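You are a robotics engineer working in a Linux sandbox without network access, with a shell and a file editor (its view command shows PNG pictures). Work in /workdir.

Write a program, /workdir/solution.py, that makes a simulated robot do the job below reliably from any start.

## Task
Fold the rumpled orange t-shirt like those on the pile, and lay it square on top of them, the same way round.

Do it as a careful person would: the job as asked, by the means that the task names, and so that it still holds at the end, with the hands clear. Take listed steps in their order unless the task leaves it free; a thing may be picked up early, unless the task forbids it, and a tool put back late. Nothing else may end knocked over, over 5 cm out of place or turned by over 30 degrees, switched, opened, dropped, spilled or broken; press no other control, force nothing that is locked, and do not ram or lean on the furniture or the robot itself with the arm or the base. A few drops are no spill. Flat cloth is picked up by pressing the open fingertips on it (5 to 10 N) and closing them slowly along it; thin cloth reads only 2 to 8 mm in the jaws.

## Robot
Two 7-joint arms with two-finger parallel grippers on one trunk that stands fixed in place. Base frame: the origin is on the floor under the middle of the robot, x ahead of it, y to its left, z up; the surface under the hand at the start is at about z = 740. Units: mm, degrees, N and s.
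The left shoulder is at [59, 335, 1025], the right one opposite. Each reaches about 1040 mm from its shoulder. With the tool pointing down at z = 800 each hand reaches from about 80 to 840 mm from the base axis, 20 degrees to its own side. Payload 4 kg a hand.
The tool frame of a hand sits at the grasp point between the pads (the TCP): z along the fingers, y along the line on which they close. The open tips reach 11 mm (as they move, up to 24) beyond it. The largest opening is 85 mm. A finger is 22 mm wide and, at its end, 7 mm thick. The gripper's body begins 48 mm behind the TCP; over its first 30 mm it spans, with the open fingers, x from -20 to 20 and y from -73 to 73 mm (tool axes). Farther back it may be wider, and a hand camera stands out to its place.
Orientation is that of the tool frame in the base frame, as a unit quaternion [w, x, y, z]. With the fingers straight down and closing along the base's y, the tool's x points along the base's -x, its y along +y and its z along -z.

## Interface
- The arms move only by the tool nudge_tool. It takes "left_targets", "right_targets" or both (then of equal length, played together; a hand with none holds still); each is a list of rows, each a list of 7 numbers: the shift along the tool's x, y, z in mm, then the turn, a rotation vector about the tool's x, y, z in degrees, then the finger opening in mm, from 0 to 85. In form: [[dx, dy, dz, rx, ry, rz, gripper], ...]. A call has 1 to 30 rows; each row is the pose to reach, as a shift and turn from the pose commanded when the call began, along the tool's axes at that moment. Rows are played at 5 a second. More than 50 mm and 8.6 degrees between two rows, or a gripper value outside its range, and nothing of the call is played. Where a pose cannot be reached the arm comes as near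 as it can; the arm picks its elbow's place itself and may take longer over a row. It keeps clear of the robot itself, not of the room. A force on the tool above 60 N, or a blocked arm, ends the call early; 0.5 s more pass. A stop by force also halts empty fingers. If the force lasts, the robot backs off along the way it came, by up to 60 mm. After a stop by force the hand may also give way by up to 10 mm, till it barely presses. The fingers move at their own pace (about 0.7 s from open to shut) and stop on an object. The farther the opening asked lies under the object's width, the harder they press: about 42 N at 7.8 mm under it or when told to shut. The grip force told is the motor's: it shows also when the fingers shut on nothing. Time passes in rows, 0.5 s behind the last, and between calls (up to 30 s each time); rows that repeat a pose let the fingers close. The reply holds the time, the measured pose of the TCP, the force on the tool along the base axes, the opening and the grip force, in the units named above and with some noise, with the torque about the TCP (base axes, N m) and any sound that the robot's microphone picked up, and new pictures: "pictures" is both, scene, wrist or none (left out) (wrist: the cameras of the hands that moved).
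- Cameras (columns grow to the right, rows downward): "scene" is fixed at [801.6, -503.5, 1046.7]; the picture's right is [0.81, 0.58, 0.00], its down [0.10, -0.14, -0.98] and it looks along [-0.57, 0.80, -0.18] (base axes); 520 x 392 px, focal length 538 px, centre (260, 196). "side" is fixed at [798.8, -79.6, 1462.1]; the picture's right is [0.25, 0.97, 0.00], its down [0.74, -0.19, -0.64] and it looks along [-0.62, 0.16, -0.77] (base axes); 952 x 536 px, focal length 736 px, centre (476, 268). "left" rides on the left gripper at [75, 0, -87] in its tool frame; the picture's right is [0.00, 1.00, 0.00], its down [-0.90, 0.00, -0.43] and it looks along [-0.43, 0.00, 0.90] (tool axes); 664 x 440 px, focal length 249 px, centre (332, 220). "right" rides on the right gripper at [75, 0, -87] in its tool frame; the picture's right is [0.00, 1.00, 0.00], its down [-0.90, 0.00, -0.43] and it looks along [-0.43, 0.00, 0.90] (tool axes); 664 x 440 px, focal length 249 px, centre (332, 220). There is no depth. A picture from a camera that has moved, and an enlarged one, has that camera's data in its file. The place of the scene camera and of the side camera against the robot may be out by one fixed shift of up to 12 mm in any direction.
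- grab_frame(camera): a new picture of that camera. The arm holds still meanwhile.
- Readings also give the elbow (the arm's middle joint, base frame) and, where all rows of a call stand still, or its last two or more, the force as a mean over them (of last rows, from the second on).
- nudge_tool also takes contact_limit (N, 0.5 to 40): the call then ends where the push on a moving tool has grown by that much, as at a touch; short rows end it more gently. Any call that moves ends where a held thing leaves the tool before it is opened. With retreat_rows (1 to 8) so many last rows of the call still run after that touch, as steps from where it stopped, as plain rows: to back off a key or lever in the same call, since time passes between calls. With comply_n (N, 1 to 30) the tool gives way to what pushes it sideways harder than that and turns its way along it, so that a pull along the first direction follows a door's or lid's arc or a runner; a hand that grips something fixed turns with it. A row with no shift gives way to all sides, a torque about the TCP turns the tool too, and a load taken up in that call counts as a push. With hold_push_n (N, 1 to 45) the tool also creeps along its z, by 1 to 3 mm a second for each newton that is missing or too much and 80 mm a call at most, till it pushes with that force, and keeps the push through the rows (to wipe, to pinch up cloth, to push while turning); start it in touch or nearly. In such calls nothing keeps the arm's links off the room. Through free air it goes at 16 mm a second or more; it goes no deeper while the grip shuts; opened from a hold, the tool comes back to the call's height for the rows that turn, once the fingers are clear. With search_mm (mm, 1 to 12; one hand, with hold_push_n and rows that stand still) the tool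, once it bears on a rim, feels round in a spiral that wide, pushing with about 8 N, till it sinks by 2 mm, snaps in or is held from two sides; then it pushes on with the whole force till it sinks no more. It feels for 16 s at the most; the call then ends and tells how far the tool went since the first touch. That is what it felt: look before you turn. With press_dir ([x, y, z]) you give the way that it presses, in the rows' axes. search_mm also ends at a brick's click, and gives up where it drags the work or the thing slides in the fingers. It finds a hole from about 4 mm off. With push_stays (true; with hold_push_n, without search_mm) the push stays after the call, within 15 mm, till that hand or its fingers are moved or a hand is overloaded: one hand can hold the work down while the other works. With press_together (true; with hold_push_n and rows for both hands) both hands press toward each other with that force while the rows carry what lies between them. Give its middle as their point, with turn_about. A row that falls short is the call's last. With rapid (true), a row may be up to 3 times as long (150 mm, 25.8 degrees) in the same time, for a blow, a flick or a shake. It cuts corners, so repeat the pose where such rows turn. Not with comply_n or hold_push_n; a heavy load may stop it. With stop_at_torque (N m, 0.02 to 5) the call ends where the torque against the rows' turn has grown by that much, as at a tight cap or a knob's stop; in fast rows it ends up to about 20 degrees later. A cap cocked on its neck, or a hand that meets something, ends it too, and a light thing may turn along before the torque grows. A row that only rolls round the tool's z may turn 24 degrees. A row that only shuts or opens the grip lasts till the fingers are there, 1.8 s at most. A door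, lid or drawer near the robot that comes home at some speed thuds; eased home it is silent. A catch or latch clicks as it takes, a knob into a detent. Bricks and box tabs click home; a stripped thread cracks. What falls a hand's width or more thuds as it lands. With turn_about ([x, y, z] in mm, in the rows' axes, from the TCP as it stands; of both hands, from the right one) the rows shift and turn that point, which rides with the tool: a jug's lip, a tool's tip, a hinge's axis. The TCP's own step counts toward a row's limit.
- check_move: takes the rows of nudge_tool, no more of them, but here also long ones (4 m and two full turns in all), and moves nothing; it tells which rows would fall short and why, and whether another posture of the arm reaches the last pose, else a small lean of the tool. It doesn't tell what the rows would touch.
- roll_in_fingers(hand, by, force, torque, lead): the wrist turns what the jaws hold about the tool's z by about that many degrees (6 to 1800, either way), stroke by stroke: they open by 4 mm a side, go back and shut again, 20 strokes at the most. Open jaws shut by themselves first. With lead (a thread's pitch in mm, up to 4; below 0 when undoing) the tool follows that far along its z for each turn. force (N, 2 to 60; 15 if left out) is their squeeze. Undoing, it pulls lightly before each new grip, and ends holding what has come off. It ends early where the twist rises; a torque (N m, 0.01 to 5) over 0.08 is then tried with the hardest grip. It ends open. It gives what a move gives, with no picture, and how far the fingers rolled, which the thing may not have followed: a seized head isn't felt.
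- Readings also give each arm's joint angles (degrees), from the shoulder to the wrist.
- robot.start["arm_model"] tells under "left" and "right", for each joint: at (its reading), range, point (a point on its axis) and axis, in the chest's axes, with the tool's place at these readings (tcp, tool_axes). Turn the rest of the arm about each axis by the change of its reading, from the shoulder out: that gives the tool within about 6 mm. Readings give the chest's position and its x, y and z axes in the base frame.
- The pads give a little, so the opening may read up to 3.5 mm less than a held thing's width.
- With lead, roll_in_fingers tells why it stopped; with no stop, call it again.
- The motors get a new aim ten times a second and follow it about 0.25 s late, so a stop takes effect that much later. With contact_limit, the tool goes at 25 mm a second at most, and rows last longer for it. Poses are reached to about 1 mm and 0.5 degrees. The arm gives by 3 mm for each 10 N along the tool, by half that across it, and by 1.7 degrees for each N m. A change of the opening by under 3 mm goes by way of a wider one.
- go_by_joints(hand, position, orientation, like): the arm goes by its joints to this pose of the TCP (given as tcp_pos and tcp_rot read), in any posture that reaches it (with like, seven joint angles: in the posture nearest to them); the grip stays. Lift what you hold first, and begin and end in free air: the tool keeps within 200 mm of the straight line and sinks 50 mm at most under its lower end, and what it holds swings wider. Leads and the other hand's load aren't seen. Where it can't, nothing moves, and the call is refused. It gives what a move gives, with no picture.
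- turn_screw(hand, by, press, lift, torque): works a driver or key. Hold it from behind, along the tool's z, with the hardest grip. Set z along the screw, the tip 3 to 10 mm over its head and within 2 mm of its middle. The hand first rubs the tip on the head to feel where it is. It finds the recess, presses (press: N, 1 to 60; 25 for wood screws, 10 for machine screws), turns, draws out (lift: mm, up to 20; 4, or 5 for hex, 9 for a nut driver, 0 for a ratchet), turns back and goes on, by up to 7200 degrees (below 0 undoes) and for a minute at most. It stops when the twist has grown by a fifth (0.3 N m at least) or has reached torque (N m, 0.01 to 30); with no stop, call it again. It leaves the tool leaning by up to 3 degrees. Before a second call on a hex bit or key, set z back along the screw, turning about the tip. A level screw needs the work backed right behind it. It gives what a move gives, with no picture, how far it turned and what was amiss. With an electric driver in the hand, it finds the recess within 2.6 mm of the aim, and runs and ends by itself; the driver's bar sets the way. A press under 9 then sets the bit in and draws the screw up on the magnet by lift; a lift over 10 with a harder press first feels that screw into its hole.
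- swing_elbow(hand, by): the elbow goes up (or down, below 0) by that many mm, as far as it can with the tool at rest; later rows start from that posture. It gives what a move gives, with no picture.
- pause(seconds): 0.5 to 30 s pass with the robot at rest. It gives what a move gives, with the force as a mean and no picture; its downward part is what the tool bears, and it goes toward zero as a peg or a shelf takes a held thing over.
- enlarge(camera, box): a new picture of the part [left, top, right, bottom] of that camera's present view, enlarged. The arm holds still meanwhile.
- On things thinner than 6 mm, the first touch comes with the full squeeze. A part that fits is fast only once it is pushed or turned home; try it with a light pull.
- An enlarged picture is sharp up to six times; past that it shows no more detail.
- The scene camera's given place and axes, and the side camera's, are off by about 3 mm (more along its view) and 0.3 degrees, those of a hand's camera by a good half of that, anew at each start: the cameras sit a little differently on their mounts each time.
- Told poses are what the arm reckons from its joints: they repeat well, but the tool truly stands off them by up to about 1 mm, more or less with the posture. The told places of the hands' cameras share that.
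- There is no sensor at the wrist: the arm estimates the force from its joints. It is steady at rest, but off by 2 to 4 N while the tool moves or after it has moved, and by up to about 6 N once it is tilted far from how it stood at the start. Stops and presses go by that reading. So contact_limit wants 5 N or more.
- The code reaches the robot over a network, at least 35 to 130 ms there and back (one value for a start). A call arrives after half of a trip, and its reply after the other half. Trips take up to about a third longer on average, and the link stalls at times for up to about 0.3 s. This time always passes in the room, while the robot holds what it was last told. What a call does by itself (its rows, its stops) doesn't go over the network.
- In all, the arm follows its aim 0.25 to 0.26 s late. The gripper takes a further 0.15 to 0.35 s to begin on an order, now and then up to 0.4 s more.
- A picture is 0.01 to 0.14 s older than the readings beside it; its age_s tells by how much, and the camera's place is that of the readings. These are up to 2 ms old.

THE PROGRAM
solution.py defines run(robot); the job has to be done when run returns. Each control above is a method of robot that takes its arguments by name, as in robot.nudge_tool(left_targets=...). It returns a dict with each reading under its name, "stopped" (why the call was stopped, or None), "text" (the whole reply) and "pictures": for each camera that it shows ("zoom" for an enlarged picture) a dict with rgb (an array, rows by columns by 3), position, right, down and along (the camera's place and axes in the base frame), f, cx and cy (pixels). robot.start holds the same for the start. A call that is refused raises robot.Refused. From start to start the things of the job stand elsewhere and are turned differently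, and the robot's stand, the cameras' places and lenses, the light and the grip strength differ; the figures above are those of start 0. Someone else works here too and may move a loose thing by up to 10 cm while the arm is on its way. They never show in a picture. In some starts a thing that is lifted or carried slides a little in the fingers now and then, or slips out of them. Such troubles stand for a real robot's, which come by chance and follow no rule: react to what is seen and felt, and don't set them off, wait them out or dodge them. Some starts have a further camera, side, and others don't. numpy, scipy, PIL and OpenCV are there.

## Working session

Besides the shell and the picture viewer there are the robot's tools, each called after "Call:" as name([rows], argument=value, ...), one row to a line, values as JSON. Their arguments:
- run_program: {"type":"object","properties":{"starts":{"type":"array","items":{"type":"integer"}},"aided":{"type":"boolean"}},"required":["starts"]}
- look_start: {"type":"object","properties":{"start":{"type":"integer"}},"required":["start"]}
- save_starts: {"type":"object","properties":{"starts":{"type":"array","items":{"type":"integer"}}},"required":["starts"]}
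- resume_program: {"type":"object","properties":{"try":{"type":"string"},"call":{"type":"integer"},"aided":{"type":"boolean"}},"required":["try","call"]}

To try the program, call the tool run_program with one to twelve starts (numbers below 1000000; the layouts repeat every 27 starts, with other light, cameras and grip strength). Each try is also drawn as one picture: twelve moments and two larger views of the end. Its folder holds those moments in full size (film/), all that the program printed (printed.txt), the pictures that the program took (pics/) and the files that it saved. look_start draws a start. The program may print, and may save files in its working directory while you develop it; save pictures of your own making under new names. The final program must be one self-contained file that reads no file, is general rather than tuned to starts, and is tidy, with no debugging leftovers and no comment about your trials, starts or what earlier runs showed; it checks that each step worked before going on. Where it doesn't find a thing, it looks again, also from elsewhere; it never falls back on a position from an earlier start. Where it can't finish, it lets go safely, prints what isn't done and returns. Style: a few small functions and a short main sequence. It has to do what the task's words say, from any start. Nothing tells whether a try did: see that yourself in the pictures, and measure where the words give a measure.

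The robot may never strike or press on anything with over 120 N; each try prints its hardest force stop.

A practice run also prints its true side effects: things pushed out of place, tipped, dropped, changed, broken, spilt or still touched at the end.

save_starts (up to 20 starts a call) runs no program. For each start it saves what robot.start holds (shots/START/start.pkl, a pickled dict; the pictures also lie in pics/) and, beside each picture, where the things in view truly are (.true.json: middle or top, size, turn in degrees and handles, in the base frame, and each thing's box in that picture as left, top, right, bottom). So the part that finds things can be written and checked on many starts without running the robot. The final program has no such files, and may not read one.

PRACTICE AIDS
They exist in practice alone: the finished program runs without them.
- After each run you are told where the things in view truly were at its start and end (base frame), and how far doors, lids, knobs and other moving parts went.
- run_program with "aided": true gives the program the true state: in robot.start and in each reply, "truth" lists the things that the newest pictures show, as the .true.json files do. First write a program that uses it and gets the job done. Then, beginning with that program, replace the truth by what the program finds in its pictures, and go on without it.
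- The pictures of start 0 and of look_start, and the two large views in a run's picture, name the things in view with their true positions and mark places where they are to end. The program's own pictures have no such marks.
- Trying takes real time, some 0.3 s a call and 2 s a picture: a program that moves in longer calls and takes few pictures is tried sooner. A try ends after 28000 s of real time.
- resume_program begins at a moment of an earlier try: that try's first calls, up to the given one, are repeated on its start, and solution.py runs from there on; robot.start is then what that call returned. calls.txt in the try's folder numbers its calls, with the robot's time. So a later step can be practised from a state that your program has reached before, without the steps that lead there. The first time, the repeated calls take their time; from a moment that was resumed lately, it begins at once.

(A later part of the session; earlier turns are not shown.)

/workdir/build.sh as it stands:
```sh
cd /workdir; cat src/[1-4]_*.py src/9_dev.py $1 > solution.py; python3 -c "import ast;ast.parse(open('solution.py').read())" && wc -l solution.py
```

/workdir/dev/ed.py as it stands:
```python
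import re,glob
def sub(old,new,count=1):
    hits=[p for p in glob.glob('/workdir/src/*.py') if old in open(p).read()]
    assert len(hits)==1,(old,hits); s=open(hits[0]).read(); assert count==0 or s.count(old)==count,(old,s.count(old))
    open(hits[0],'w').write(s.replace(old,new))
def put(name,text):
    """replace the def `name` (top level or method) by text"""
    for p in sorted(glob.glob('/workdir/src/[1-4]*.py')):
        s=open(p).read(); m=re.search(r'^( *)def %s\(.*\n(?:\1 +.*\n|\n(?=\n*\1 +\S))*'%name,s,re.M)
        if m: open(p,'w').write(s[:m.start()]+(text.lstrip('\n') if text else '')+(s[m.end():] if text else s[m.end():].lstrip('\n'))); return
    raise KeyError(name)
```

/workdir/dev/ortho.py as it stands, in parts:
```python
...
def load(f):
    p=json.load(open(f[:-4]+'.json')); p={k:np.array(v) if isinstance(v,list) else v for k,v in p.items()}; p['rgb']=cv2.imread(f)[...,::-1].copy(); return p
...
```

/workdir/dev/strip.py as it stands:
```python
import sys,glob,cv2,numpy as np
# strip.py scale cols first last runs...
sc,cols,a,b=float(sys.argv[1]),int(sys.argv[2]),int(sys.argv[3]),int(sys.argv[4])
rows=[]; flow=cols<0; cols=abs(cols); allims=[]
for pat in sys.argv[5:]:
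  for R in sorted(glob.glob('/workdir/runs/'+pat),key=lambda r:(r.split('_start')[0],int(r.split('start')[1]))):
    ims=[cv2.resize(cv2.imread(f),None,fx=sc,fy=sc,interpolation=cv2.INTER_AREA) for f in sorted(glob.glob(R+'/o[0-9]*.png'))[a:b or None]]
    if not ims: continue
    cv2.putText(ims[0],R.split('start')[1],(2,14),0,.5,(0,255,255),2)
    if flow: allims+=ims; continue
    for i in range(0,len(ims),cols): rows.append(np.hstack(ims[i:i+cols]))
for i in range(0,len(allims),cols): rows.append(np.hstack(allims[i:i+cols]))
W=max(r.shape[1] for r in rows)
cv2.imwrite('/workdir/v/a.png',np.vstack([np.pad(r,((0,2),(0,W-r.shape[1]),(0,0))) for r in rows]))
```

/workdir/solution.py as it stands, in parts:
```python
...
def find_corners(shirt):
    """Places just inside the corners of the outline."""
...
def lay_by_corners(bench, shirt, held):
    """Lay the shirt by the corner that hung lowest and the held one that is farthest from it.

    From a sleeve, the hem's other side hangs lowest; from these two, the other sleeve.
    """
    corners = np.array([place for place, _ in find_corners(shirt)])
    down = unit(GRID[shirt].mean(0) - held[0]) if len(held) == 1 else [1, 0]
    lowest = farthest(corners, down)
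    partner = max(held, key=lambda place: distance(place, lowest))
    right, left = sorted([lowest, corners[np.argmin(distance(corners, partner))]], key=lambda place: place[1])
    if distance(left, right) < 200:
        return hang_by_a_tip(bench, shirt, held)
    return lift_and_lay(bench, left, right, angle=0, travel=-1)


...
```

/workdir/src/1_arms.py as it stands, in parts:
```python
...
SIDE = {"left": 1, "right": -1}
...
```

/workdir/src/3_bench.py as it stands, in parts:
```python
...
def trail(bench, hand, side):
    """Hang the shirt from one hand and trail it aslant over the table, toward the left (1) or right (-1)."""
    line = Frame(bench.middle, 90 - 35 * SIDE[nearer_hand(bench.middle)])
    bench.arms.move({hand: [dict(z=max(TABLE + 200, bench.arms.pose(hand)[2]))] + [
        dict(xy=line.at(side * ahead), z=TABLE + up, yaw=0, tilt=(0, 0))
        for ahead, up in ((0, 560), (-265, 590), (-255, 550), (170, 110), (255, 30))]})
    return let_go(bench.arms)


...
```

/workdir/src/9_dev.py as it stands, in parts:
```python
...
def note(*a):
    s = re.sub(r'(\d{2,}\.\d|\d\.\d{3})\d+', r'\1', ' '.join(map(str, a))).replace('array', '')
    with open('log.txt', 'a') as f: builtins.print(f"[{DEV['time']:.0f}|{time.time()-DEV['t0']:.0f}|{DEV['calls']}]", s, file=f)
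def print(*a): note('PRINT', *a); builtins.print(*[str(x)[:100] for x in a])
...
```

Call:
run_program(starts=[0,1,3,4,5,8,11,12,14,15,16,26], aided=true)

```text
start 0: the program crashed; ended at 52 s after 21 calls; force stops 0; side effects: none; picture: runs/016_start0/film.png
truly, at the start (base frame, mm): orange t-shirt middle [485.0, -40.0, 764.0], its own corners (two of the hem, then the upper outer ends) [[416.0, -38.0, 741.0], [442.0, -39.0, 742.0], [509.0, -91.0, 741.0], [432.0, 81.0, 741.0]], the middle of its top edge [540.0, 0.0, 742.0], 21% lying open; folded orange t-shirt middle [468.0, 375.0, 771.0], turned -104.0 degrees; folded orange t-shirt middle [478.0, 373.0, 750.0], turned -106.0 degrees
truly, at the end (base frame, mm): orange t-shirt middle [497.0, -113.0, 755.0], its own corners (two of the hem, then the upper outer ends) [[526.0, -63.0, 742.0], [544.0, -251.0, 742.0], [639.0, -273.0, 747.0], [377.0, 125.0, 749.0]], the middle of its top edge [570.0, -39.0, 751.0], 37% lying open
Traceback (most recent call last):
  File "solution.py", line 721, in run
    frame, shirt = spread_out(bench)
                   ~~~~~~~~~~^^^^^^^
  File "solution.py", line 618, in spread_out
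    step, held = "corners", lay_by_corners(bench, shirt, held)
                            ~~~~~~~~~~~~~~^^^^^^^^^^^^^^^^^^^^
  File "solution.py", line 572, in lay_by_corners
    lowest = farthest(corners, down)
  File "solution.py", line 347, in farthest
    return points[np.argmax(points @ toward)]
                            ~~~~~~~^~~~~~~~
ValueError: matmul: Input operand 1 has a mismatch in its core dimension 0, with gufunc signature (n?,k),(k,m?)->(n?,m?) (size 2 is different from 9)

start 1: the program crashed; ended at 53 s after 21 calls; force stops 0; side effects: none; picture: runs/016_start1/film.png
truly, at the start (base frame, mm): orange t-shirt middle [441.0, 24.0, 764.0], its own corners (two of the hem, then the upper outer ends) [[372.0, 33.0, 741.0], [398.0, 28.0, 742.0], [460.0, -30.0, 741.0], [400.0, 150.0, 741.0]], the middle of its top edge [499.0, 58.0, 742.0], 21% lying open; folded orange t-shirt middle [424.0, 302.0, 771.0], turned -105.0 degrees; folded orange t-shirt middle [434.0, 301.0, 750.0], turned -108.0 degrees; green plug middle [471.0, -441.0, 746.0], turned -90.0 degrees
truly, at the end (base frame, mm): orange t-shirt middle [522.0, -156.0, 755.0], its own corners (two of the hem, then the upper outer ends) [[595.0, -170.0, 743.0], [570.0, -311.0, 742.0], [692.0, -298.0, 748.0], [368.0, 90.0, 745.0]], the middle of its top edge [537.0, -109.0, 745.0], 40% lying open
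Traceback (most recent call last):
  File "solution.py", line 721, in run
    frame, shirt = spread_out(bench)
                   ~~~~~~~~~~^^^^^^^
  File "solution.py", line 618, in spread_out
    step, held = "corners", lay_by_corners(bench, shirt, held)
                            ~~~~~~~~~~~~~~^^^^^^^^^^^^^^^^^^^^
  File "solution.py", line 572, in lay_by_corners
    lowest = farthest(corners, down)
  File "solution.py", line 347, in farthest
    return points[np.argmax(points @ toward)]
                            ~~~~~~~^~~~~~~~
ValueError: matmul: Input operand 1 has a mismatch in its core dimension 0, with gufunc signature (n?,k),(k,m?)->(n?,m?) (size 2 is different from 6)

start 3: the program crashed; ended at 53 s after 21 calls; force stops 0; side effects: none; picture: runs/016_start3/film.png
truly, at the start (base frame, mm): orange t-shirt middle [444.0, 299.0, 764.0], its own corners (two of the hem, then the upper outer ends) [[379.0, 273.0, 741.0], [404.0, 282.0, 742.0], [486.0, 261.0, 741.0], [346.0, 388.0, 741.0]], the middle of its top edge [478.0, 357.0, 742.0], 20% lying open; green plug middle [521.0, -141.0, 746.0], turned -90.0 degrees; folded orange t-shirt middle [541.0, 629.0, 771.0], turned -103.0 degrees; folded orange t-shirt middle [551.0, 626.0, 750.0], turned -106.0 degrees
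truly, at the end (base frame, mm): orange t-shirt middle [490.0, 192.0, 754.0], its own corners (two of the hem, then the upper outer ends) [[533.0, 213.0, 742.0], [266.0, 81.0, 743.0], [403.0, 17.0, 748.0], [672.0, 413.0, 749.0]], the middle of its top edge [562.0, 175.0, 751.0], 40% lying open
Traceback (most recent call last):
  File "solution.py", line 721, in run
    frame, shirt = spread_out(bench)
                   ~~~~~~~~~~^^^^^^^
  File "solution.py", line 618, in spread_out
    step, held = "corners", lay_by_corners(bench, shirt, held)
                            ~~~~~~~~~~~~~~^^^^^^^^^^^^^^^^^^^^
  File "solution.py", line 572, in lay_by_corners
    lowest = farthest(corners, down)
  File "solution.py", line 347, in farthest
    return points[np.argmax(points @ toward)]
                            ~~~~~~~^~~~~~~~
ValueError: matmul: Input operand 1 has a mismatch in its core dimension 0, with gufunc signature (n?,k),(k,m?)->(n?,m?) (size 2 is different from 8)

start 4: the program crashed; ended at 49 s after 21 calls; force stops 0; side effects: none; picture: runs/016_start4/film.png
truly, at the start (base frame, mm): orange t-shirt middle [557.0, -25.0, 764.0], its own corners (two of the hem, then the upper outer ends) [[489.0, -37.0, 741.0], [514.0, -33.0, 742.0], [591.0, -71.0, 741.0], [481.0, 83.0, 741.0]], the middle of its top edge [603.0, 25.0, 742.0], 21% lying open; folded orange t-shirt middle [576.0, 413.0, 771.0], turned -105.0 degrees; folded orange t-shirt middle [586.0, 413.0, 750.0], turned -108.0 degrees; green plug middle [621.0, -441.0, 746.0], turned -90.0 degrees
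truly, at the end (base frame, mm): orange t-shirt middle [588.0, -66.0, 756.0], its own corners (two of the hem, then the upper outer ends) [[611.0, -57.0, 752.0], [634.0, -186.0, 742.0], [750.0, -232.0, 752.0], [455.0, 161.0, 746.0]], the middle of its top edge [650.0, 23.0, 743.0], 39% lying open
Traceback (most recent call last):
  File "solution.py", line 721, in run
    frame, shirt = spread_out(bench)
                   ~~~~~~~~~~^^^^^^^
  File "solution.py", line 618, in spread_out
    step, held = "corners", lay_by_corners(bench, shirt, held)
                            ~~~~~~~~~~~~~~^^^^^^^^^^^^^^^^^^^^
  File "solution.py", line 572, in lay_by_corners
    lowest = farthest(corners, down)
  File "solution.py", line 347, in farthest
    return points[np.argmax(points @ toward)]
                            ~~~~~~~^~~~~~~~
ValueError: matmul: Input operand 1 has a mismatch in its core dimension 0, with gufunc signature (n?,k),(k,m?)->(n?,m?) (size 2 is different from 9)

start 5: the program crashed; ended at 51 s after 21 calls; force stops 0; side effects: none; picture: runs/016_start5/film.png
truly, at the start (base frame, mm): orange t-shirt middle [446.0, 75.0, 764.0], its own corners (two of the hem, then the upper outer ends) [[380.0, 53.0, 741.0], [405.0, 61.0, 742.0], [486.0, 35.0, 741.0], [354.0, 171.0, 741.0]], the middle of its top edge [483.0, 131.0, 742.0], 21% lying open; folded orange t-shirt middle [377.0, 320.0, 771.0], turned -90.0 degrees; folded orange t-shirt middle [386.0, 323.0, 750.0], turned -92.0 degrees; green plug middle [471.0, -441.0, 746.0], turned -90.0 degrees
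truly, at the end (base frame, mm): orange t-shirt middle [513.0, -131.0, 753.0], its own corners (two of the hem, then the upper outer ends) [[544.0, -175.0, 749.0], [546.0, -324.0, 741.0], [667.0, -260.0, 748.0], [366.0, 110.0, 741.0]], the middle of its top edge [562.0, -81.0, 751.0], 41% lying open
Traceback (most recent call last):
  File "solution.py", line 721, in run
    frame, shirt = spread_out(bench)
                   ~~~~~~~~~~^^^^^^^
  File "solution.py", line 618, in spread_out
    step, held = "corners", lay_by_corners(bench, shirt, held)
                            ~~~~~~~~~~~~~~^^^^^^^^^^^^^^^^^^^^
  File "solution.py", line 572, in lay_by_corners
    lowest = farthest(corners, down)
  File "solution.py", line 347, in farthest
    return points[np.argmax(points @ toward)]
                            ~~~~~~~^~~~~~~~
ValueError: matmul: Input operand 1 has a mismatch in its core dimension 0, with gufunc signature (n?,k),(k,m?)->(n?,m?) (size 2 is different from 6)

start 8: the program crashed; ended at 47 s after 21 calls; force stops 0; side effects: none; picture: runs/016_start8/film.png
truly, at the start (base frame, mm): orange t-shirt middle [551.0, -149.0, 764.0], its own corners (two of the hem, then the upper outer ends) [[490.0, -181.0, 741.0], [513.0, -170.0, 742.0], [597.0, -182.0, 741.0], [445.0, -70.0, 741.0]], the middle of its top edge [579.0, -87.0, 742.0], 21% lying open; folded orange t-shirt middle [529.0, 209.0, 771.0], turned -64.0 degrees; folded orange t-shirt middle [536.0, 217.0, 750.0], turned -67.0 degrees; green plug middle [571.0, -591.0, 746.0], turned -90.0 degrees
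truly, at the end (base frame, mm): orange t-shirt middle [537.0, -260.0, 754.0], its own corners (two of the hem, then the upper outer ends) [[587.0, -249.0, 742.0], [588.0, -360.0, 741.0], [663.0, -458.0, 750.0], [414.0, -24.0, 744.0]], the middle of its top edge [613.0, -190.0, 742.0], 40% lying open
Traceback (most recent call last):
  File "solution.py", line 721, in run
    frame, shirt = spread_out(bench)
                   ~~~~~~~~~~^^^^^^^
  File "solution.py", line 618, in spread_out
    step, held = "corners", lay_by_corners(bench, shirt, held)
                            ~~~~~~~~~~~~~~^^^^^^^^^^^^^^^^^^^^
  File "solution.py", line 572, in lay_by_corners
    lowest = farthest(corners, down)
  File "solution.py", line 347, in farthest
    return points[np.argmax(points @ toward)]
                            ~~~~~~~^~~~~~~~
ValueError: matmul: Input operand 1 has a mismatch in its core dimension 0, with gufunc signature (n?,k),(k,m?)->(n?,m?) (size 2 is different from 9)

start 11: the program crashed; ended at 45 s after 21 calls; force stops 0; side effects: none; picture: runs/016_start11/film.png
truly, at the start (base frame, mm): orange t-shirt middle [362.0, 130.0, 764.0], its own corners (two of the hem, then the upper outer ends) [[295.0, 148.0, 741.0], [320.0, 140.0, 742.0], [374.0, 75.0, 741.0], [338.0, 260.0, 741.0]], the middle of its top edge [424.0, 157.0, 742.0], 21% lying open; green plug middle [471.0, -341.0, 746.0], turned -90.0 degrees; folded orange t-shirt middle [388.0, 510.0, 771.0], turned -85.0 degrees; folded orange t-shirt middle [401.0, 518.0, 750.0], turned -88.0 degrees
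truly, at the end (base frame, mm): orange t-shirt middle [478.0, 27.0, 753.0], its own corners (two of the hem, then the upper outer ends) [[514.0, 31.0, 742.0], [253.0, -104.0, 742.0], [383.0, -153.0, 749.0], [666.0, 246.0, 751.0]], the middle of its top edge [552.0, 52.0, 741.0], 40% lying open
Traceback (most recent call last):
  File "solution.py", line 721, in run
    frame, shirt = spread_out(bench)
                   ~~~~~~~~~~^^^^^^^
  File "solution.py", line 618, in spread_out
    step, held = "corners", lay_by_corners(bench, shirt, held)
                            ~~~~~~~~~~~~~~^^^^^^^^^^^^^^^^^^^^
  File "solution.py", line 572, in lay_by_corners
    lowest = farthest(corners, down)
  File "solution.py", line 347, in farthest
    return points[np.argmax(points @ toward)]
                            ~~~~~~~^~~~~~~~
ValueError: matmul: Input operand 1 has a mismatch in its core dimension 0, with gufunc signature (n?,k),(k,m?)->(n?,m?) (size 2 is different from 8)

start 12: the program crashed; ended at 47 s after 21 calls; force stops 0; side effects: none; picture: runs/016_start12/film.png
truly, at the start (base frame, mm): orange t-shirt middle [581.0, -13.0, 764.0], its own corners (two of the hem, then the upper outer ends) [[513.0, -25.0, 741.0], [539.0, -22.0, 742.0], [615.0, -58.0, 741.0], [504.0, 94.0, 741.0]], the middle of its top edge [626.0, 37.0, 742.0], 21% lying open; green plug middle [621.0, -441.0, 746.0], turned -90.0 degrees; folded orange t-shirt middle [567.0, 310.0, 771.0], turned -117.0 degrees; folded orange t-shirt middle [577.0, 314.0, 750.0], turned -119.0 degrees
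truly, at the end (base frame, mm): orange t-shirt middle [586.0, -153.0, 754.0], its own corners (two of the hem, then the upper outer ends) [[639.0, -126.0, 741.0], [610.0, -333.0, 742.0], [751.0, -303.0, 752.0], [438.0, 77.0, 750.0]], the middle of its top edge [674.0, -56.0, 742.0], 46% lying open
Traceback (most recent call last):
  File "solution.py", line 721, in run
    frame, shirt = spread_out(bench)
                   ~~~~~~~~~~^^^^^^^
  File "solution.py", line 618, in spread_out
    step, held = "corners", lay_by_corners(bench, shirt, held)
                            ~~~~~~~~~~~~~~^^^^^^^^^^^^^^^^^^^^
  File "solution.py", line 572, in lay_by_corners
    lowest = farthest(corners, down)
  File "solution.py", line 347, in farthest
    return points[np.argmax(points @ toward)]
                            ~~~~~~~^~~~~~~~
ValueError: matmul: Input operand 1 has a mismatch in its core dimension 0, with gufunc signature (n?,k),(k,m?)->(n?,m?) (size 2 is different from 8)

start 14: the program crashed; ended at 50 s after 21 calls; force stops 0; side effects: none; picture: runs/016_start14/film.png
truly, at the start (base frame, mm): orange t-shirt middle [549.0, -193.0, 764.0], its own corners (two of the hem, then the upper outer ends) [[480.0, -191.0, 741.0], [506.0, -193.0, 742.0], [573.0, -244.0, 741.0], [496.0, -72.0, 741.0]], the middle of its top edge [604.0, -153.0, 742.0], 21% lying open; folded orange t-shirt middle [506.0, 69.0, 771.0], turned -95.0 degrees; folded orange t-shirt middle [515.0, 68.0, 750.0], turned -97.0 degrees
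truly, at the end (base frame, mm): orange t-shirt middle [548.0, -369.0, 752.0], its own corners (two of the hem, then the upper outer ends) [[557.0, -340.0, 745.0], [581.0, -562.0, 741.0], [691.0, -503.0, 747.0], [409.0, -138.0, 749.0]], the middle of its top edge [612.0, -284.0, 758.0], 43% lying open
Traceback (most recent call last):
  File "solution.py", line 721, in run
    frame, shirt = spread_out(bench)
                   ~~~~~~~~~~^^^^^^^
  File "solution.py", line 618, in spread_out
    step, held = "corners", lay_by_corners(bench, shirt, held)
                            ~~~~~~~~~~~~~~^^^^^^^^^^^^^^^^^^^^
  File "solution.py", line 572, in lay_by_corners
    lowest = farthest(corners, down)
  File "solution.py", line 347, in farthest
    return points[np.argmax(points @ toward)]
                            ~~~~~~~^~~~~~~~
ValueError: matmul: Input operand 1 has a mismatch in its core dimension 0, with gufunc signature (n?,k),(k,m?)->(n?,m?) (size 2 is different from 10)

start 15: the program crashed; ended at 47 s after 21 calls; force stops 0; side effects: none; picture: runs/016_start15/film.png
truly, at the start (base frame, mm): orange t-shirt middle [607.0, -165.0, 764.0], its own corners (two of the hem, then the upper outer ends) [[548.0, -201.0, 741.0], [570.0, -189.0, 742.0], [655.0, -196.0, 741.0], [497.0, -92.0, 741.0]], the middle of its top edge [631.0, -102.0, 742.0], 20% lying open; folded orange t-shirt middle [559.0, 105.0, 771.0], turned -63.0 degrees; folded orange t-shirt middle [566.0, 113.0, 750.0], turned -66.0 degrees
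truly, at the end (base frame, mm): orange t-shirt middle [597.0, -338.0, 752.0], its own corners (two of the hem, then the upper outer ends) [[595.0, -341.0, 742.0], [665.0, -507.0, 742.0], [737.0, -458.0, 745.0], [443.0, -105.0, 741.0]], the middle of its top edge [656.0, -281.0, 748.0], 43% lying open
Traceback (most recent call last):
  File "solution.py", line 721, in run
    frame, shirt = spread_out(bench)
                   ~~~~~~~~~~^^^^^^^
  File "solution.py", line 618, in spread_out
    step, held = "corners", lay_by_corners(bench, shirt, held)
                            ~~~~~~~~~~~~~~^^^^^^^^^^^^^^^^^^^^
  File "solution.py", line 572, in lay_by_corners
    lowest = farthest(corners, down)
  File "solution.py", line 347, in farthest
    return points[np.argmax(points @ toward)]
                            ~~~~~~~^~~~~~~~
ValueError: matmul: Input operand 1 has a mismatch in its core dimension 0, with gufunc signature (n?,k),(k,m?)->(n?,m?) (size 2 is different from 9)

start 16: the program crashed; ended at 49 s after 21 calls; force stops 0; side effects: none; picture: runs/016_start16/film.png
truly, at the start (base frame, mm): orange t-shirt middle [544.0, 53.0, 764.0], its own corners (two of the hem, then the upper outer ends) [[478.0, 34.0, 741.0], [503.0, 40.0, 742.0], [583.0, 12.0, 741.0], [456.0, 152.0, 741.0]], the middle of its top edge [584.0, 108.0, 742.0], 21% lying open; folded orange t-shirt middle [478.0, 334.0, 771.0], turned -115.0 degrees; folded orange t-shirt middle [488.0, 339.0, 750.0], turned -118.0 degrees; green plug middle [521.0, -441.0, 746.0], turned -90.0 degrees
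truly, at the end (base frame, mm): orange t-shirt middle [507.0, -122.0, 754.0], its own corners (two of the hem, then the upper outer ends) [[525.0, -99.0, 742.0], [569.0, -286.0, 742.0], [651.0, -255.0, 749.0], [356.0, 96.0, 748.0]], the middle of its top edge [533.0, -62.0, 756.0], 38% lying open
Traceback (most recent call last):
  File "solution.py", line 721, in run
    frame, shirt = spread_out(bench)
                   ~~~~~~~~~~^^^^^^^
  File "solution.py", line 618, in spread_out
    step, held = "corners", lay_by_corners(bench, shirt, held)
                            ~~~~~~~~~~~~~~^^^^^^^^^^^^^^^^^^^^
  File "solution.py", line 572, in lay_by_corners
    lowest = farthest(corners, down)
  File "solution.py", line 347, in farthest
    return points[np.argmax(points @ toward)]
                            ~~~~~~~^~~~~~~~
ValueError: matmul: Input operand 1 has a mismatch in its core dimension 0, with gufunc signature (n?,k),(k,m?)->(n?,m?) (size 2 is different from 9)

start 26: the program crashed; ended at 58 s after 21 calls; force stops 0; side effects: none; picture: runs/016_start26/film.png
truly, at the start (base frame, mm): orange t-shirt middle [567.0, 103.0, 764.0], its own corners (two of the hem, then the upper outer ends) [[498.0, 95.0, 741.0], [524.0, 97.0, 742.0], [598.0, 55.0, 741.0], [497.0, 215.0, 741.0]], the middle of its top edge [615.0, 150.0, 742.0], 21% lying open; folded orange t-shirt middle [597.0, 487.0, 771.0], turned -82.0 degrees; green plug middle [571.0, -291.0, 746.0], turned -90.0 degrees; folded orange t-shirt middle [608.0, 499.0, 750.0], turned -84.0 degrees
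truly, at the end (base frame, mm): orange t-shirt middle [533.0, 38.0, 753.0], its own corners (two of the hem, then the upper outer ends) [[545.0, 68.0, 742.0], [335.0, -134.0, 746.0], [473.0, -145.0, 741.0], [702.0, 260.0, 743.0]], the middle of its top edge [550.0, 62.0, 750.0], 47% lying open
Traceback (most recent call last):
  File "solution.py", line 721, in run
    frame, shirt = spread_out(bench)
                   ~~~~~~~~~~^^^^^^^
  File "solution.py", line 618, in spread_out
    step, held = "corners", lay_by_corners(bench, shirt, held)
                            ~~~~~~~~~~~~~~^^^^^^^^^^^^^^^^^^^^
  File "solution.py", line 572, in lay_by_corners
    lowest = farthest(corners, down)
  File "solution.py", line 347, in farthest
    return points[np.argmax(points @ toward)]
                            ~~~~~~~^~~~~~~~
ValueError: matmul: Input operand 1 has a mismatch in its core dimension 0, with gufunc signature (n?,k),(k,m?)->(n?,m?) (size 2 is different from 8)
```

```bash
cd /workdir && python3 - <<'E'
import sys; sys.path.insert(0,'dev')
from ed import *
sub("corners = np.array([place for place, _ in find_corners(shirt)])","corners = find_corners(shirt)")
open('src/9_dev.py','a').write('''
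def guarded(f):
    def g(robot):
        try: f(robot)
        except Exception as e:
            import traceback; note('CRASH', traceback.format_exc()); builtins.print('CRASH', repr(e)[:80])
    return g
run = guarded(run)
''')
E
cat > dev/mock.py <<'E'
import sys,glob,os,numpy as np; os.makedirs('/tmp/mock',exist_ok=True); os.chdir('/tmp/mock'); sys.path[:0]=['/workdir','/workdir/dev']
import solution; from ortho import load
from scipy.spatial.transform import Rotation as R
class Done(BaseException): pass
class Robot:
    class Refused(Exception): pass
    def __init__(s,run,slip,seed):
        s.pics={h:[f for f in sorted(glob.glob(f'/workdir/runs/{run}/pics/*_{h}.png')) if '/000_' not in f] for h in ('left','right')}
        s.p={'left':np.array([500,200,1050.]),'right':np.array([500,-200,1050.])}; s.R={h:R.from_quat([0,1,0,0]) for h in s.p}; s.w={h:85. for h in s.p}; s.t=0; s.slip=slip; s.rng=np.random.default_rng(seed); s.start=s.rep()
    def rep(s,stopped=None):
        d=dict(time=s.t,stopped=stopped,text='')
        for h in s.p: d.update({h+'_tcp_pos':list(s.p[h]),h+'_tcp_rot':list(np.roll(s.R[h].as_quat(),1)),h+'_gripper_width':s.w[h],h+'_gripper_force':10*(s.w[h]<10),h+'_wrist_force':[0,0,0],h+'_joint angles':solution.EASY_POSTURE})
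        return d
    def nudge_tool(s,**k):
        f=3 if k.get('rapid') else 1; stopped=None
        assert len({len(k[h+'_targets']) for h in s.p if h+'_targets' in k})==1
        for h in s.p:
            if h+'_targets' not in k: continue
            rows=np.array([[0]*7]+k[h+'_targets']); assert 2<=len(rows)<=31 and np.isfinite(rows).all() and (rows[:,6]>=0).all() and (rows[:,6]<=85).all()
            Q=R.from_rotvec(rows[:,3:6],degrees=True)
            assert np.linalg.norm(np.diff(rows[:,:3],axis=0),axis=1).max()<=50*f and np.degrees((Q[:-1].inv()*Q[1:]).magnitude()).max()<=8.6*f,'step'
            assert (s.p[h]+s.R[h].apply(rows[:,:3]+Q.apply([0,0,24])))[:,2].min()>738,'table'
            s.p[h]=s.p[h]+s.R[h].apply(rows[-1,:3]); s.R[h]=s.R[h]*Q[-1]; s.w[h]=rows[-1,6] or (s.w[h] if s.w[h]<8 else 7.)
            if s.w[h]==7 and s.rng.random()<s.slip: s.w[h]=0; stopped='the held thing left the tool'
        s.t+=len(rows)/5; return s.rep(stopped)
    def go_by_joints(s,hand,position,orientation,like): s.p[hand]=np.array(position); s.R[hand]=R.from_quat(np.roll(orientation,-1)); return s.rep()
    def pause(s,seconds): return s.rep()
    def grab_frame(s,camera):
        if not s.pics[camera]: raise Done
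        return dict(s.rep(),pictures={camera:load(s.pics[camera].pop(0))})
if os.path.exists('log.txt'): os.remove('log.txt')
for k,a in enumerate(sys.argv[1:]):
    run,_,slip=a.partition(':')
    try: solution.run(Robot(run,float(slip or 0),k)); print(a,'returned')
    except Done: print(a,'out of pictures')
os.system("grep -s -A25 CRASH log.txt | grep -v '\\^' | tail -8")
E
sh build.sh; python3 dev/mock.py 014_start24 014_start3:0.05 014_start11 016_start0 014_start6 2>&1 | sort | uniq -c
```

```text
781 solution.py
      1 
      1     frame, shirt = spread_out(bench)
      1     return lift_and_lay(bench, left, right, angle=0, travel=1, hang=470)
      1     step, held = "hem", lay_by_hem(bench, shirt, hem, face_up)
      1   File "/workdir/solution.py", line 596, in lay_by_hem
      1   File "/workdir/solution.py", line 616, in spread_out
      1   File "/workdir/solution.py", line 721, in run
      1 014_start11 returned
      1 014_start24 returned
      1 014_start3:0.05 returned
      1 014_start6 returned
      1 016_start0 out of pictures
      4 CRASH TypeError("lift_and_lay() got an unexpected keyword argument 'hang'")
      1 TypeError: lift_and_lay() got an unexpected keyword argument 'hang'
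      1 While spreading the shirt: a move was stopped: the held thing left the tool
```

```bash
cd /workdir && sed -i 's/, hang=470//' src/4_job.py && sh build.sh && python3 dev/mock.py 014_start24 014_start3:0.05 014_start11 016_start0 014_start6 2>&1 | uniq -c; rm v/a.png; python3 dev/strip.py .6 -6 1 2 '016_*'
```

```text
781 solution.py
      1 014_start24 returned
      2 While spreading the shirt: a move was stopped: the held thing left the tool
      1 014_start3:0.05 out of pictures
      1 014_start11 out of pictures
      1 016_start0 out of pictures
      1 014_start6 out of pictures
```

View /workdir/v/a.png

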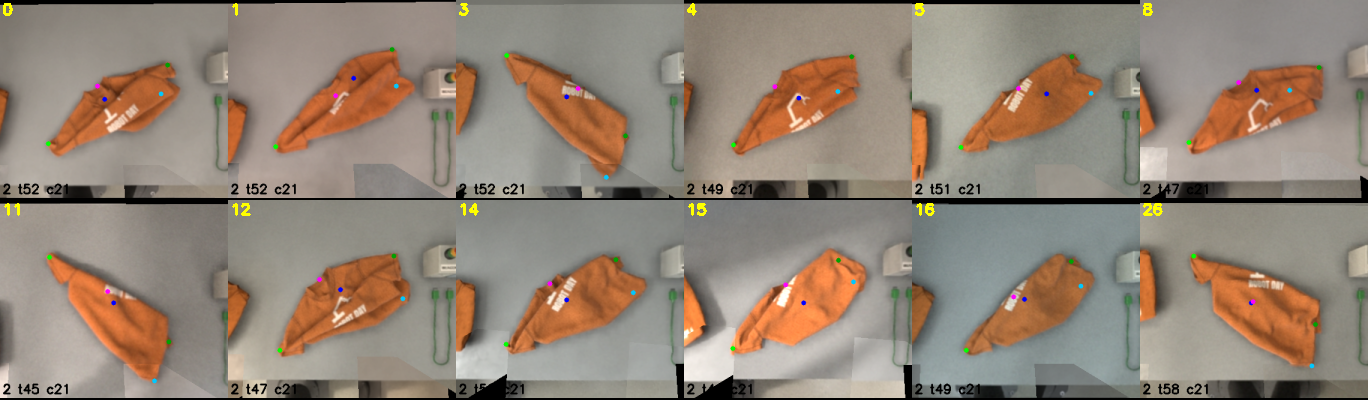

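```bash
cd /workdir && python3 - <<'E'
import sys; sys.path.insert(0,'dev')
from ed import *
sub("90 - 35 * SIDE[nearer_hand","90 - 47 * SIDE[nearer_hand")
sub("((0, 560), (-265, 590), (-255, 550), (170, 110), (255, 30))","((0, 610), (-260, 615), (-255, 570), (170, 125), (265, 30))")
E
sh build.sh; python3 dev/mock.py 016_start0
```

```text
781 solution.py
016_start0 out of pictures
```

Call:
run_program(starts=[0,1,3,5,8,11,14,15,16,26], aided=true)

```text
start 0: the program ran to its end; ended at 234 s after 102 calls; force stops 0; side effects: none; picture: runs/017_start0/film.png
truly, at the start (base frame, mm): orange t-shirt middle [485.0, -40.0, 764.0], its own corners (two of the hem, then the upper outer ends) [[416.0, -38.0, 741.0], [442.0, -39.0, 742.0], [509.0, -91.0, 741.0], [432.0, 81.0, 741.0]], the middle of its top edge [540.0, 0.0, 742.0], 21% lying open; folded orange t-shirt middle [468.0, 375.0, 771.0], turned -104.0 degrees; folded orange t-shirt middle [478.0, 373.0, 750.0], turned -106.0 degrees
truly, at the end (base frame, mm): orange t-shirt middle [465.0, 379.0, 796.0], its own corners (two of the hem, then the upper outer ends) [[576.0, 375.0, 791.0], [551.0, 307.0, 790.0], [447.0, 290.0, 792.0], [458.0, 483.0, 800.0]], the middle of its top edge [583.0, 361.0, 789.0], 28% lying open; folded orange t-shirt middle [468.0, 375.0, 771.0], turned -104.0 degrees; folded orange t-shirt middle [478.0, 373.0, 750.0], turned -106.0 degrees
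truly, parts that move: brown mailer right inner wall turns from 90 (shut) to 0 (open) degrees: 0 at the start, 0 to 0 on the way, 0 at the end; brown mailer right wall top turns from 90 (shut) to 0 (open) degrees: 0 at the start, 0 to 0 on the way, 0 at the end; brown mailer right outer wall turns from 90 (shut) to 0 (open) degrees: -0 at the start, -0 to -0 on the way, -0 at the end; brown mailer right front ear turns from 90 (shut) to 0 (open) degrees: -0 at the start, -0 to -0 on the way, -0 at the end; brown mailer right back ear turns from 90 (shut) to 0 (open) degrees: 0 at the start, 0 to 0 on the way, 0 at the end; brown mailer right lid wing turns from 90 (shut) to 0 (open) degrees: 0 at the start, 0 to 0 on the way, 0 at the end; brown mailer front wall turns from 90 (shut) to 0 (open) degrees: 0 at the start, 0 to 0 on the way, 0 at the end; brown mailer lid turns from 90 (shut) to 0 (open) degrees: -0 at the start, -0 to -0 on the way, -0 at the end

start 1: the program ran to its end; ended at 200 s after 95 calls; force stops 0; side effects: none; picture: runs/017_start1/film.png
truly, at the start (base frame, mm): orange t-shirt middle [441.0, 24.0, 764.0], its own corners (two of the hem, then the upper outer ends) [[372.0, 33.0, 741.0], [398.0, 28.0, 742.0], [460.0, -30.0, 741.0], [400.0, 150.0, 741.0]], the middle of its top edge [499.0, 58.0, 742.0], 21% lying open; folded orange t-shirt middle [424.0, 302.0, 771.0], turned -105.0 degrees; folded orange t-shirt middle [434.0, 301.0, 750.0], turned -108.0 degrees; green plug middle [471.0, -441.0, 746.0], turned -90.0 degrees
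truly, at the end (base frame, mm): orange t-shirt middle [505.0, -132.0, 748.0], its own corners (two of the hem, then the upper outer ends) [[740.0, -115.0, 763.0], [748.0, -177.0, 762.0], [392.0, -192.0, 766.0], [405.0, -72.0, 752.0]], the middle of its top edge [286.0, -115.0, 742.0], 50% lying open; green plug middle [471.0, -441.0, 746.0], turned -90.0 degrees; folded orange t-shirt middle [424.0, 302.0, 771.0], turned -105.0 degrees; folded orange t-shirt middle [434.0, 301.0, 750.0], turned -108.0 degrees
Setback: the fingers shut on nothing

start 3: the program ran to its end; ended at 210 s after 96 calls; force stops 0; side effects: none; picture: runs/017_start3/film.png
truly, at the start (base frame, mm): orange t-shirt middle [444.0, 299.0, 764.0], its own corners (two of the hem, then the upper outer ends) [[379.0, 273.0, 741.0], [404.0, 282.0, 742.0], [486.0, 261.0, 741.0], [346.0, 388.0, 741.0]], the middle of its top edge [478.0, 357.0, 742.0], 20% lying open; green plug middle [521.0, -141.0, 746.0], turned -90.0 degrees; folded orange t-shirt middle [541.0, 629.0, 771.0], turned -103.0 degrees; folded orange t-shirt middle [551.0, 626.0, 750.0], turned -106.0 degrees
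truly, at the end (base frame, mm): orange t-shirt middle [504.0, 211.0, 748.0], its own corners (two of the hem, then the upper outer ends) [[736.0, 238.0, 764.0], [732.0, 177.0, 753.0], [405.0, 163.0, 777.0], [398.0, 267.0, 749.0]], the middle of its top edge [286.0, 207.0, 742.0], 52% lying open; green plug middle [521.0, -141.0, 746.0], turned -90.0 degrees; folded orange t-shirt middle [541.0, 629.0, 771.0], turned -103.0 degrees; folded orange t-shirt middle [551.0, 626.0, 750.0], turned -106.0 degrees
Setback: the fingers shut on nothing

start 5: the program ran to its end; ended at 201 s after 95 calls; force stops 0; side effects: none; picture: runs/017_start5/film.png
truly, at the start (base frame, mm): orange t-shirt middle [446.0, 75.0, 764.0], its own corners (two of the hem, then the upper outer ends) [[380.0, 53.0, 741.0], [405.0, 61.0, 742.0], [486.0, 35.0, 741.0], [354.0, 171.0, 741.0]], the middle of its top edge [483.0, 131.0, 742.0], 21% lying open; folded orange t-shirt middle [377.0, 320.0, 771.0], turned -90.0 degrees; folded orange t-shirt middle [386.0, 323.0, 750.0], turned -92.0 degrees; green plug middle [471.0, -441.0, 746.0], turned -90.0 degrees
truly, at the end (base frame, mm): orange t-shirt middle [496.0, -100.0, 748.0], its own corners (two of the hem, then the upper outer ends) [[730.0, -61.0, 758.0], [748.0, -145.0, 758.0], [399.0, -153.0, 767.0], [395.0, -36.0, 776.0]], the middle of its top edge [277.0, -103.0, 742.0], 51% lying open; green plug middle [471.0, -441.0, 746.0], turned -90.0 degrees; folded orange t-shirt middle [377.0, 320.0, 771.0], turned -90.0 degrees; folded orange t-shirt middle [386.0, 323.0, 750.0], turned -92.0 degrees
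Setback: the fingers shut on nothing

start 8: the program ran to its end; ended at 211 s after 96 calls; force stops 0; side effects: day tee is still touched; picture: runs/017_start8/film.png
truly, at the start (base frame, mm): orange t-shirt middle [551.0, -149.0, 764.0], its own corners (two of the hem, then the upper outer ends) [[490.0, -181.0, 741.0], [513.0, -170.0, 742.0], [597.0, -182.0, 741.0], [445.0, -70.0, 741.0]], the middle of its top edge [579.0, -87.0, 742.0], 21% lying open; folded orange t-shirt middle [529.0, 209.0, 771.0], turned -64.0 degrees; folded orange t-shirt middle [536.0, 217.0, 750.0], turned -67.0 degrees; green plug middle [571.0, -591.0, 746.0], turned -90.0 degrees
truly, at the end (base frame, mm): orange t-shirt middle [669.0, -249.0, 753.0], its own corners (two of the hem, then the upper outer ends) [[777.0, -211.0, 755.0], [782.0, -265.0, 753.0], [695.0, -347.0, 750.0], [596.0, -160.0, 751.0]], the middle of its top edge [795.0, -232.0, 751.0], 27% lying open
Setback: a move was stopped: stopped in row 10 (left hand): the arm was blocked (hand on the other arm); the

start 11: the program ran to its end; ended at 249 s after 113 calls; force stops 0; side effects: none; picture: runs/017_start11/film.png
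truly, at the start (base frame, mm): orange t-shirt middle [362.0, 130.0, 764.0], its own corners (two of the hem, then the upper outer ends) [[295.0, 148.0, 741.0], [320.0, 140.0, 742.0], [374.0, 75.0, 741.0], [338.0, 260.0, 741.0]], the middle of its top edge [424.0, 157.0, 742.0], 21% lying open; green plug middle [471.0, -341.0, 746.0], turned -90.0 degrees; folded orange t-shirt middle [388.0, 510.0, 771.0], turned -85.0 degrees; folded orange t-shirt middle [401.0, 518.0, 750.0], turned -88.0 degrees
truly, at the end (base frame, mm): orange t-shirt middle [384.0, 501.0, 795.0], its own corners (two of the hem, then the upper outer ends) [[477.0, 557.0, 790.0], [482.0, 462.0, 792.0], [386.0, 426.0, 790.0], [332.0, 582.0, 794.0]], the middle of its top edge [505.0, 521.0, 785.0], 28% lying open; folded orange t-shirt middle [388.0, 510.0, 771.0], turned -85.0 degrees; folded orange t-shirt middle [401.0, 518.0, 750.0], turned -88.0 degrees
truly, parts that move: brown mailer right inner wall turns from 90 (shut) to 0 (open) degrees: 0 at the start, 0 to 0 on the way, 0 at the end; brown mailer right wall top turns from 90 (shut) to 0 (open) degrees: 0 at the start, 0 to 0 on the way, 0 at the end; brown mailer right front ear turns from 90 (shut) to 0 (open) degrees: -0 at the start, -0 to -0 on the way, -0 at the end; brown mailer right outer wall turns from 90 (shut) to 0 (open) degrees: -0 at the start, -0 to -0 on the way, -0 at the end; brown mailer right back ear turns from 90 (shut) to 0 (open) degrees: 0 at the start, 0 to 0 on the way, 0 at the end; brown mailer front wall turns from 90 (shut) to 0 (open) degrees: 0 at the start, 0 to 0 on the way, 0 at the end; brown mailer right lid wing turns from 90 (shut) to 0 (open) degrees: 0 at the start, 0 to 0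 on the way, 0 at the end; brown mailer back wall turns from 90 (shut) to 0 (open) degrees: -0 at the start, -0 to -0 on the way, -0 at the end

start 14: the program ran to its end; ended at 221 s after 105 calls; force stops 0; side effects: none; picture: runs/017_start14/film.png
truly, at the start (base frame, mm): orange t-shirt middle [549.0, -193.0, 764.0], its own corners (two of the hem, then the upper outer ends) [[480.0, -191.0, 741.0], [506.0, -193.0, 742.0], [573.0, -244.0, 741.0], [496.0, -72.0, 741.0]], the middle of its top edge [604.0, -153.0, 742.0], 21% lying open; folded orange t-shirt middle [506.0, 69.0, 771.0], turned -95.0 degrees; folded orange t-shirt middle [515.0, 68.0, 750.0], turned -97.0 degrees
truly, at the end (base frame, mm): orange t-shirt middle [464.0, 65.0, 796.0], its own corners (two of the hem, then the upper outer ends) [[546.0, 83.0, 792.0], [546.0, 26.0, 793.0], [440.0, -12.0, 799.0], [459.0, 119.0, 791.0]], the middle of its top edge [574.0, 36.0, 788.0], 25% lying open; folded orange t-shirt middle [506.0, 69.0, 771.0], turned -95.0 degrees; folded orange t-shirt middle [515.0, 68.0, 750.0], turned -97.0 degrees
truly, parts that move: brown mailer right inner wall turns from 90 (shut) to 0 (open) degrees: 0 at the start, 0 to 0 on the way, 0 at the end; brown mailer right wall top turns from 90 (shut) to 0 (open) degrees: 0 at the start, 0 to 0 on the way, 0 at the end; brown mailer right front ear turns from 90 (shut) to 0 (open) degrees: -0 at the start, -0 to -0 on the way, -0 at the end; brown mailer right outer wall turns from 90 (shut) to 0 (open) degrees: -0 at the start, -0 to -0 on the way, -0 at the end; brown mailer right back ear turns from 90 (shut) to 0 (open) degrees: 0 at the start, 0 to 0 on the way, 0 at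 the end; brown mailer right lid wing turns from 90 (shut) to 0 (open) degrees: 0 at the start, 0 to 0 on the way, 0 at the end; brown mailer back wall turns from 90 (shut) to 0 (open) degrees: -0 at the start, -0 to -0 on the way, -0 at the end; brown mailer lid turns from 90 (shut) to 0 (open) degrees: -0 at the start, -0 to -0 on the way, -0 at the end

start 15: the program ran to its end; ended at 203 s after 95 calls; force stops 0; side effects: day tee is still touched; picture: runs/017_start15/film.png
truly, at the start (base frame, mm): orange t-shirt middle [607.0, -165.0, 764.0], its own corners (two of the hem, then the upper outer ends) [[548.0, -201.0, 741.0], [570.0, -189.0, 742.0], [655.0, -196.0, 741.0], [497.0, -92.0, 741.0]], the middle of its top edge [631.0, -102.0, 742.0], 20% lying open; folded orange t-shirt middle [559.0, 105.0, 771.0], turned -63.0 degrees; folded orange t-shirt middle [566.0, 113.0, 750.0], turned -66.0 degrees
truly, at the end (base frame, mm): orange t-shirt middle [739.0, -333.0, 755.0], its own corners (two of the hem, then the upper outer ends) [[848.0, -309.0, 755.0], [829.0, -370.0, 748.0], [724.0, -378.0, 745.0], [711.0, -253.0, 765.0]], the middle of its top edge [822.0, -321.0, 761.0], 23% lying open; green plug middle [621.0, -641.0, 746.0], turned -90.0 degrees; folded orange t-shirt middle [559.0, 105.0, 771.0], turned -63.0 degrees; folded orange t-shirt middle [566.0, 113.0, 750.0], turned -66.0 degrees
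Setback: an arm fell short of its aim

start 16: the program ran to its end; ended at 226 s after 102 calls; force stops 0; side effects: none; picture: runs/017_start16/film.png
truly, at the start (base frame, mm): orange t-shirt middle [544.0, 53.0, 764.0], its own corners (two of the hem, then the upper outer ends) [[478.0, 34.0, 741.0], [503.0, 40.0, 742.0], [583.0, 12.0, 741.0], [456.0, 152.0, 741.0]], the middle of its top edge [584.0, 108.0, 742.0], 21% lying open; folded orange t-shirt middle [478.0, 334.0, 771.0], turned -115.0 degrees; folded orange t-shirt middle [488.0, 339.0, 750.0], turned -118.0 degrees; green plug middle [521.0, -441.0, 746.0], turned -90.0 degrees
truly, at the end (base frame, mm): orange t-shirt middle [474.0, 333.0, 798.0], its own corners (two of the hem, then the upper outer ends) [[586.0, 305.0, 792.0], [547.0, 272.0, 793.0], [436.0, 299.0, 794.0], [473.0, 417.0, 791.0]], the middle of its top edge [575.0, 281.0, 788.0], 25% lying open; folded orange t-shirt middle [478.0, 334.0, 771.0], turned -115.0 degrees; folded orange t-shirt middle [488.0, 339.0, 750.0], turned -118.0 degrees
truly, parts that move: brown mailer right inner wall turns from 90 (shut) to 0 (open) degrees: 0 at the start, 0 to 0 on the way, 0 at the end; brown mailer right wall top turns from 90 (shut) to 0 (open) degrees: 0 at the start, 0 to 0 on the way, 0 at the end; brown mailer right outer wall turns from 90 (shut) to 0 (open) degrees: -0 at the start, -0 to -0 on the way, -0 at the end; brown mailer right front ear turns from 90 (shut) to 0 (open) degrees: -0 at the start, -0 to -0 on the way, -0 at the end; brown mailer right back ear turns from 90 (shut) to 0 (open) degrees: 0 at the start, 0 to 0 on the way, 0 at the end; brown mailer right lid wing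 turns from 90 (shut) to 0 (open) degrees: 0 at the start, 0 to 0 on the way, 0 at the end; brown mailer lid turns from 90 (shut) to 0 (open) degrees: -0 at the start, -0 to -0 on the way, -0 at the end

start 26: the program ran to its end; ended at 247 s after 113 calls; force stops 0; side effects: none; picture: runs/017_start26/film.png
truly, at the start (base frame, mm): orange t-shirt middle [567.0, 103.0, 764.0], its own corners (two of the hem, then the upper outer ends) [[498.0, 95.0, 741.0], [524.0, 97.0, 742.0], [598.0, 55.0, 741.0], [497.0, 215.0, 741.0]], the middle of its top edge [615.0, 150.0, 742.0], 21% lying open; folded orange t-shirt middle [597.0, 487.0, 771.0], turned -82.0 degrees; green plug middle [571.0, -291.0, 746.0], turned -90.0 degrees; folded orange t-shirt middle [608.0, 499.0, 750.0], turned -84.0 degrees
truly, at the end (base frame, mm): orange t-shirt middle [589.0, 487.0, 796.0], its own corners (two of the hem, then the upper outer ends) [[689.0, 512.0, 790.0], [699.0, 452.0, 787.0], [579.0, 414.0, 786.0], [521.0, 600.0, 770.0]], the middle of its top edge [708.0, 487.0, 789.0], 28% lying open; folded orange t-shirt middle [597.0, 487.0, 771.0], turned -82.0 degrees; folded orange t-shirt middle [608.0, 499.0, 750.0], turned -84.0 degrees
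truly, parts that move: brown mailer right inner wall turns from 90 (shut) to 0 (open) degrees: 0 at the start, 0 to 0 on the way, 0 at the end; brown mailer right wall top turns from 90 (shut) to 0 (open) degrees: 0 at the start, 0 to 0 on the way, 0 at the end; brown mailer right outer wall turns from 90 (shut) to 0 (open) degrees: -0 at the start, -0 to -0 on the way, -0 at the end; brown mailer right front ear turns from 90 (shut) to 0 (open) degrees: -0 at the start, -0 to -0 on the way, -0 at the end; brown mailer right back ear turns from 90 (shut) to 0 (open) degrees: 0 at the start, 0 to 0 on the way, 0 at the end; brown mailer right lid wing turns from 90 (shut) to 0 (open) degrees: 0 at the start, 0 to 0 on the way, 0 at the end; brown mailer lid turns from 90 (shut) to 0 (open) degrees: -0 at the start, -0 to -0 on the way, -0 at the end; brown mailer tuck flap turns from 90 (shut) to 0 (open) degrees: -0 at the start, -0 to -0 on the way, -0 at the end
```

```bash
cd /workdir; rm v/a.png; python3 dev/strip.py .36 12 1 13 '017_*'
```

```text
(no output)
```

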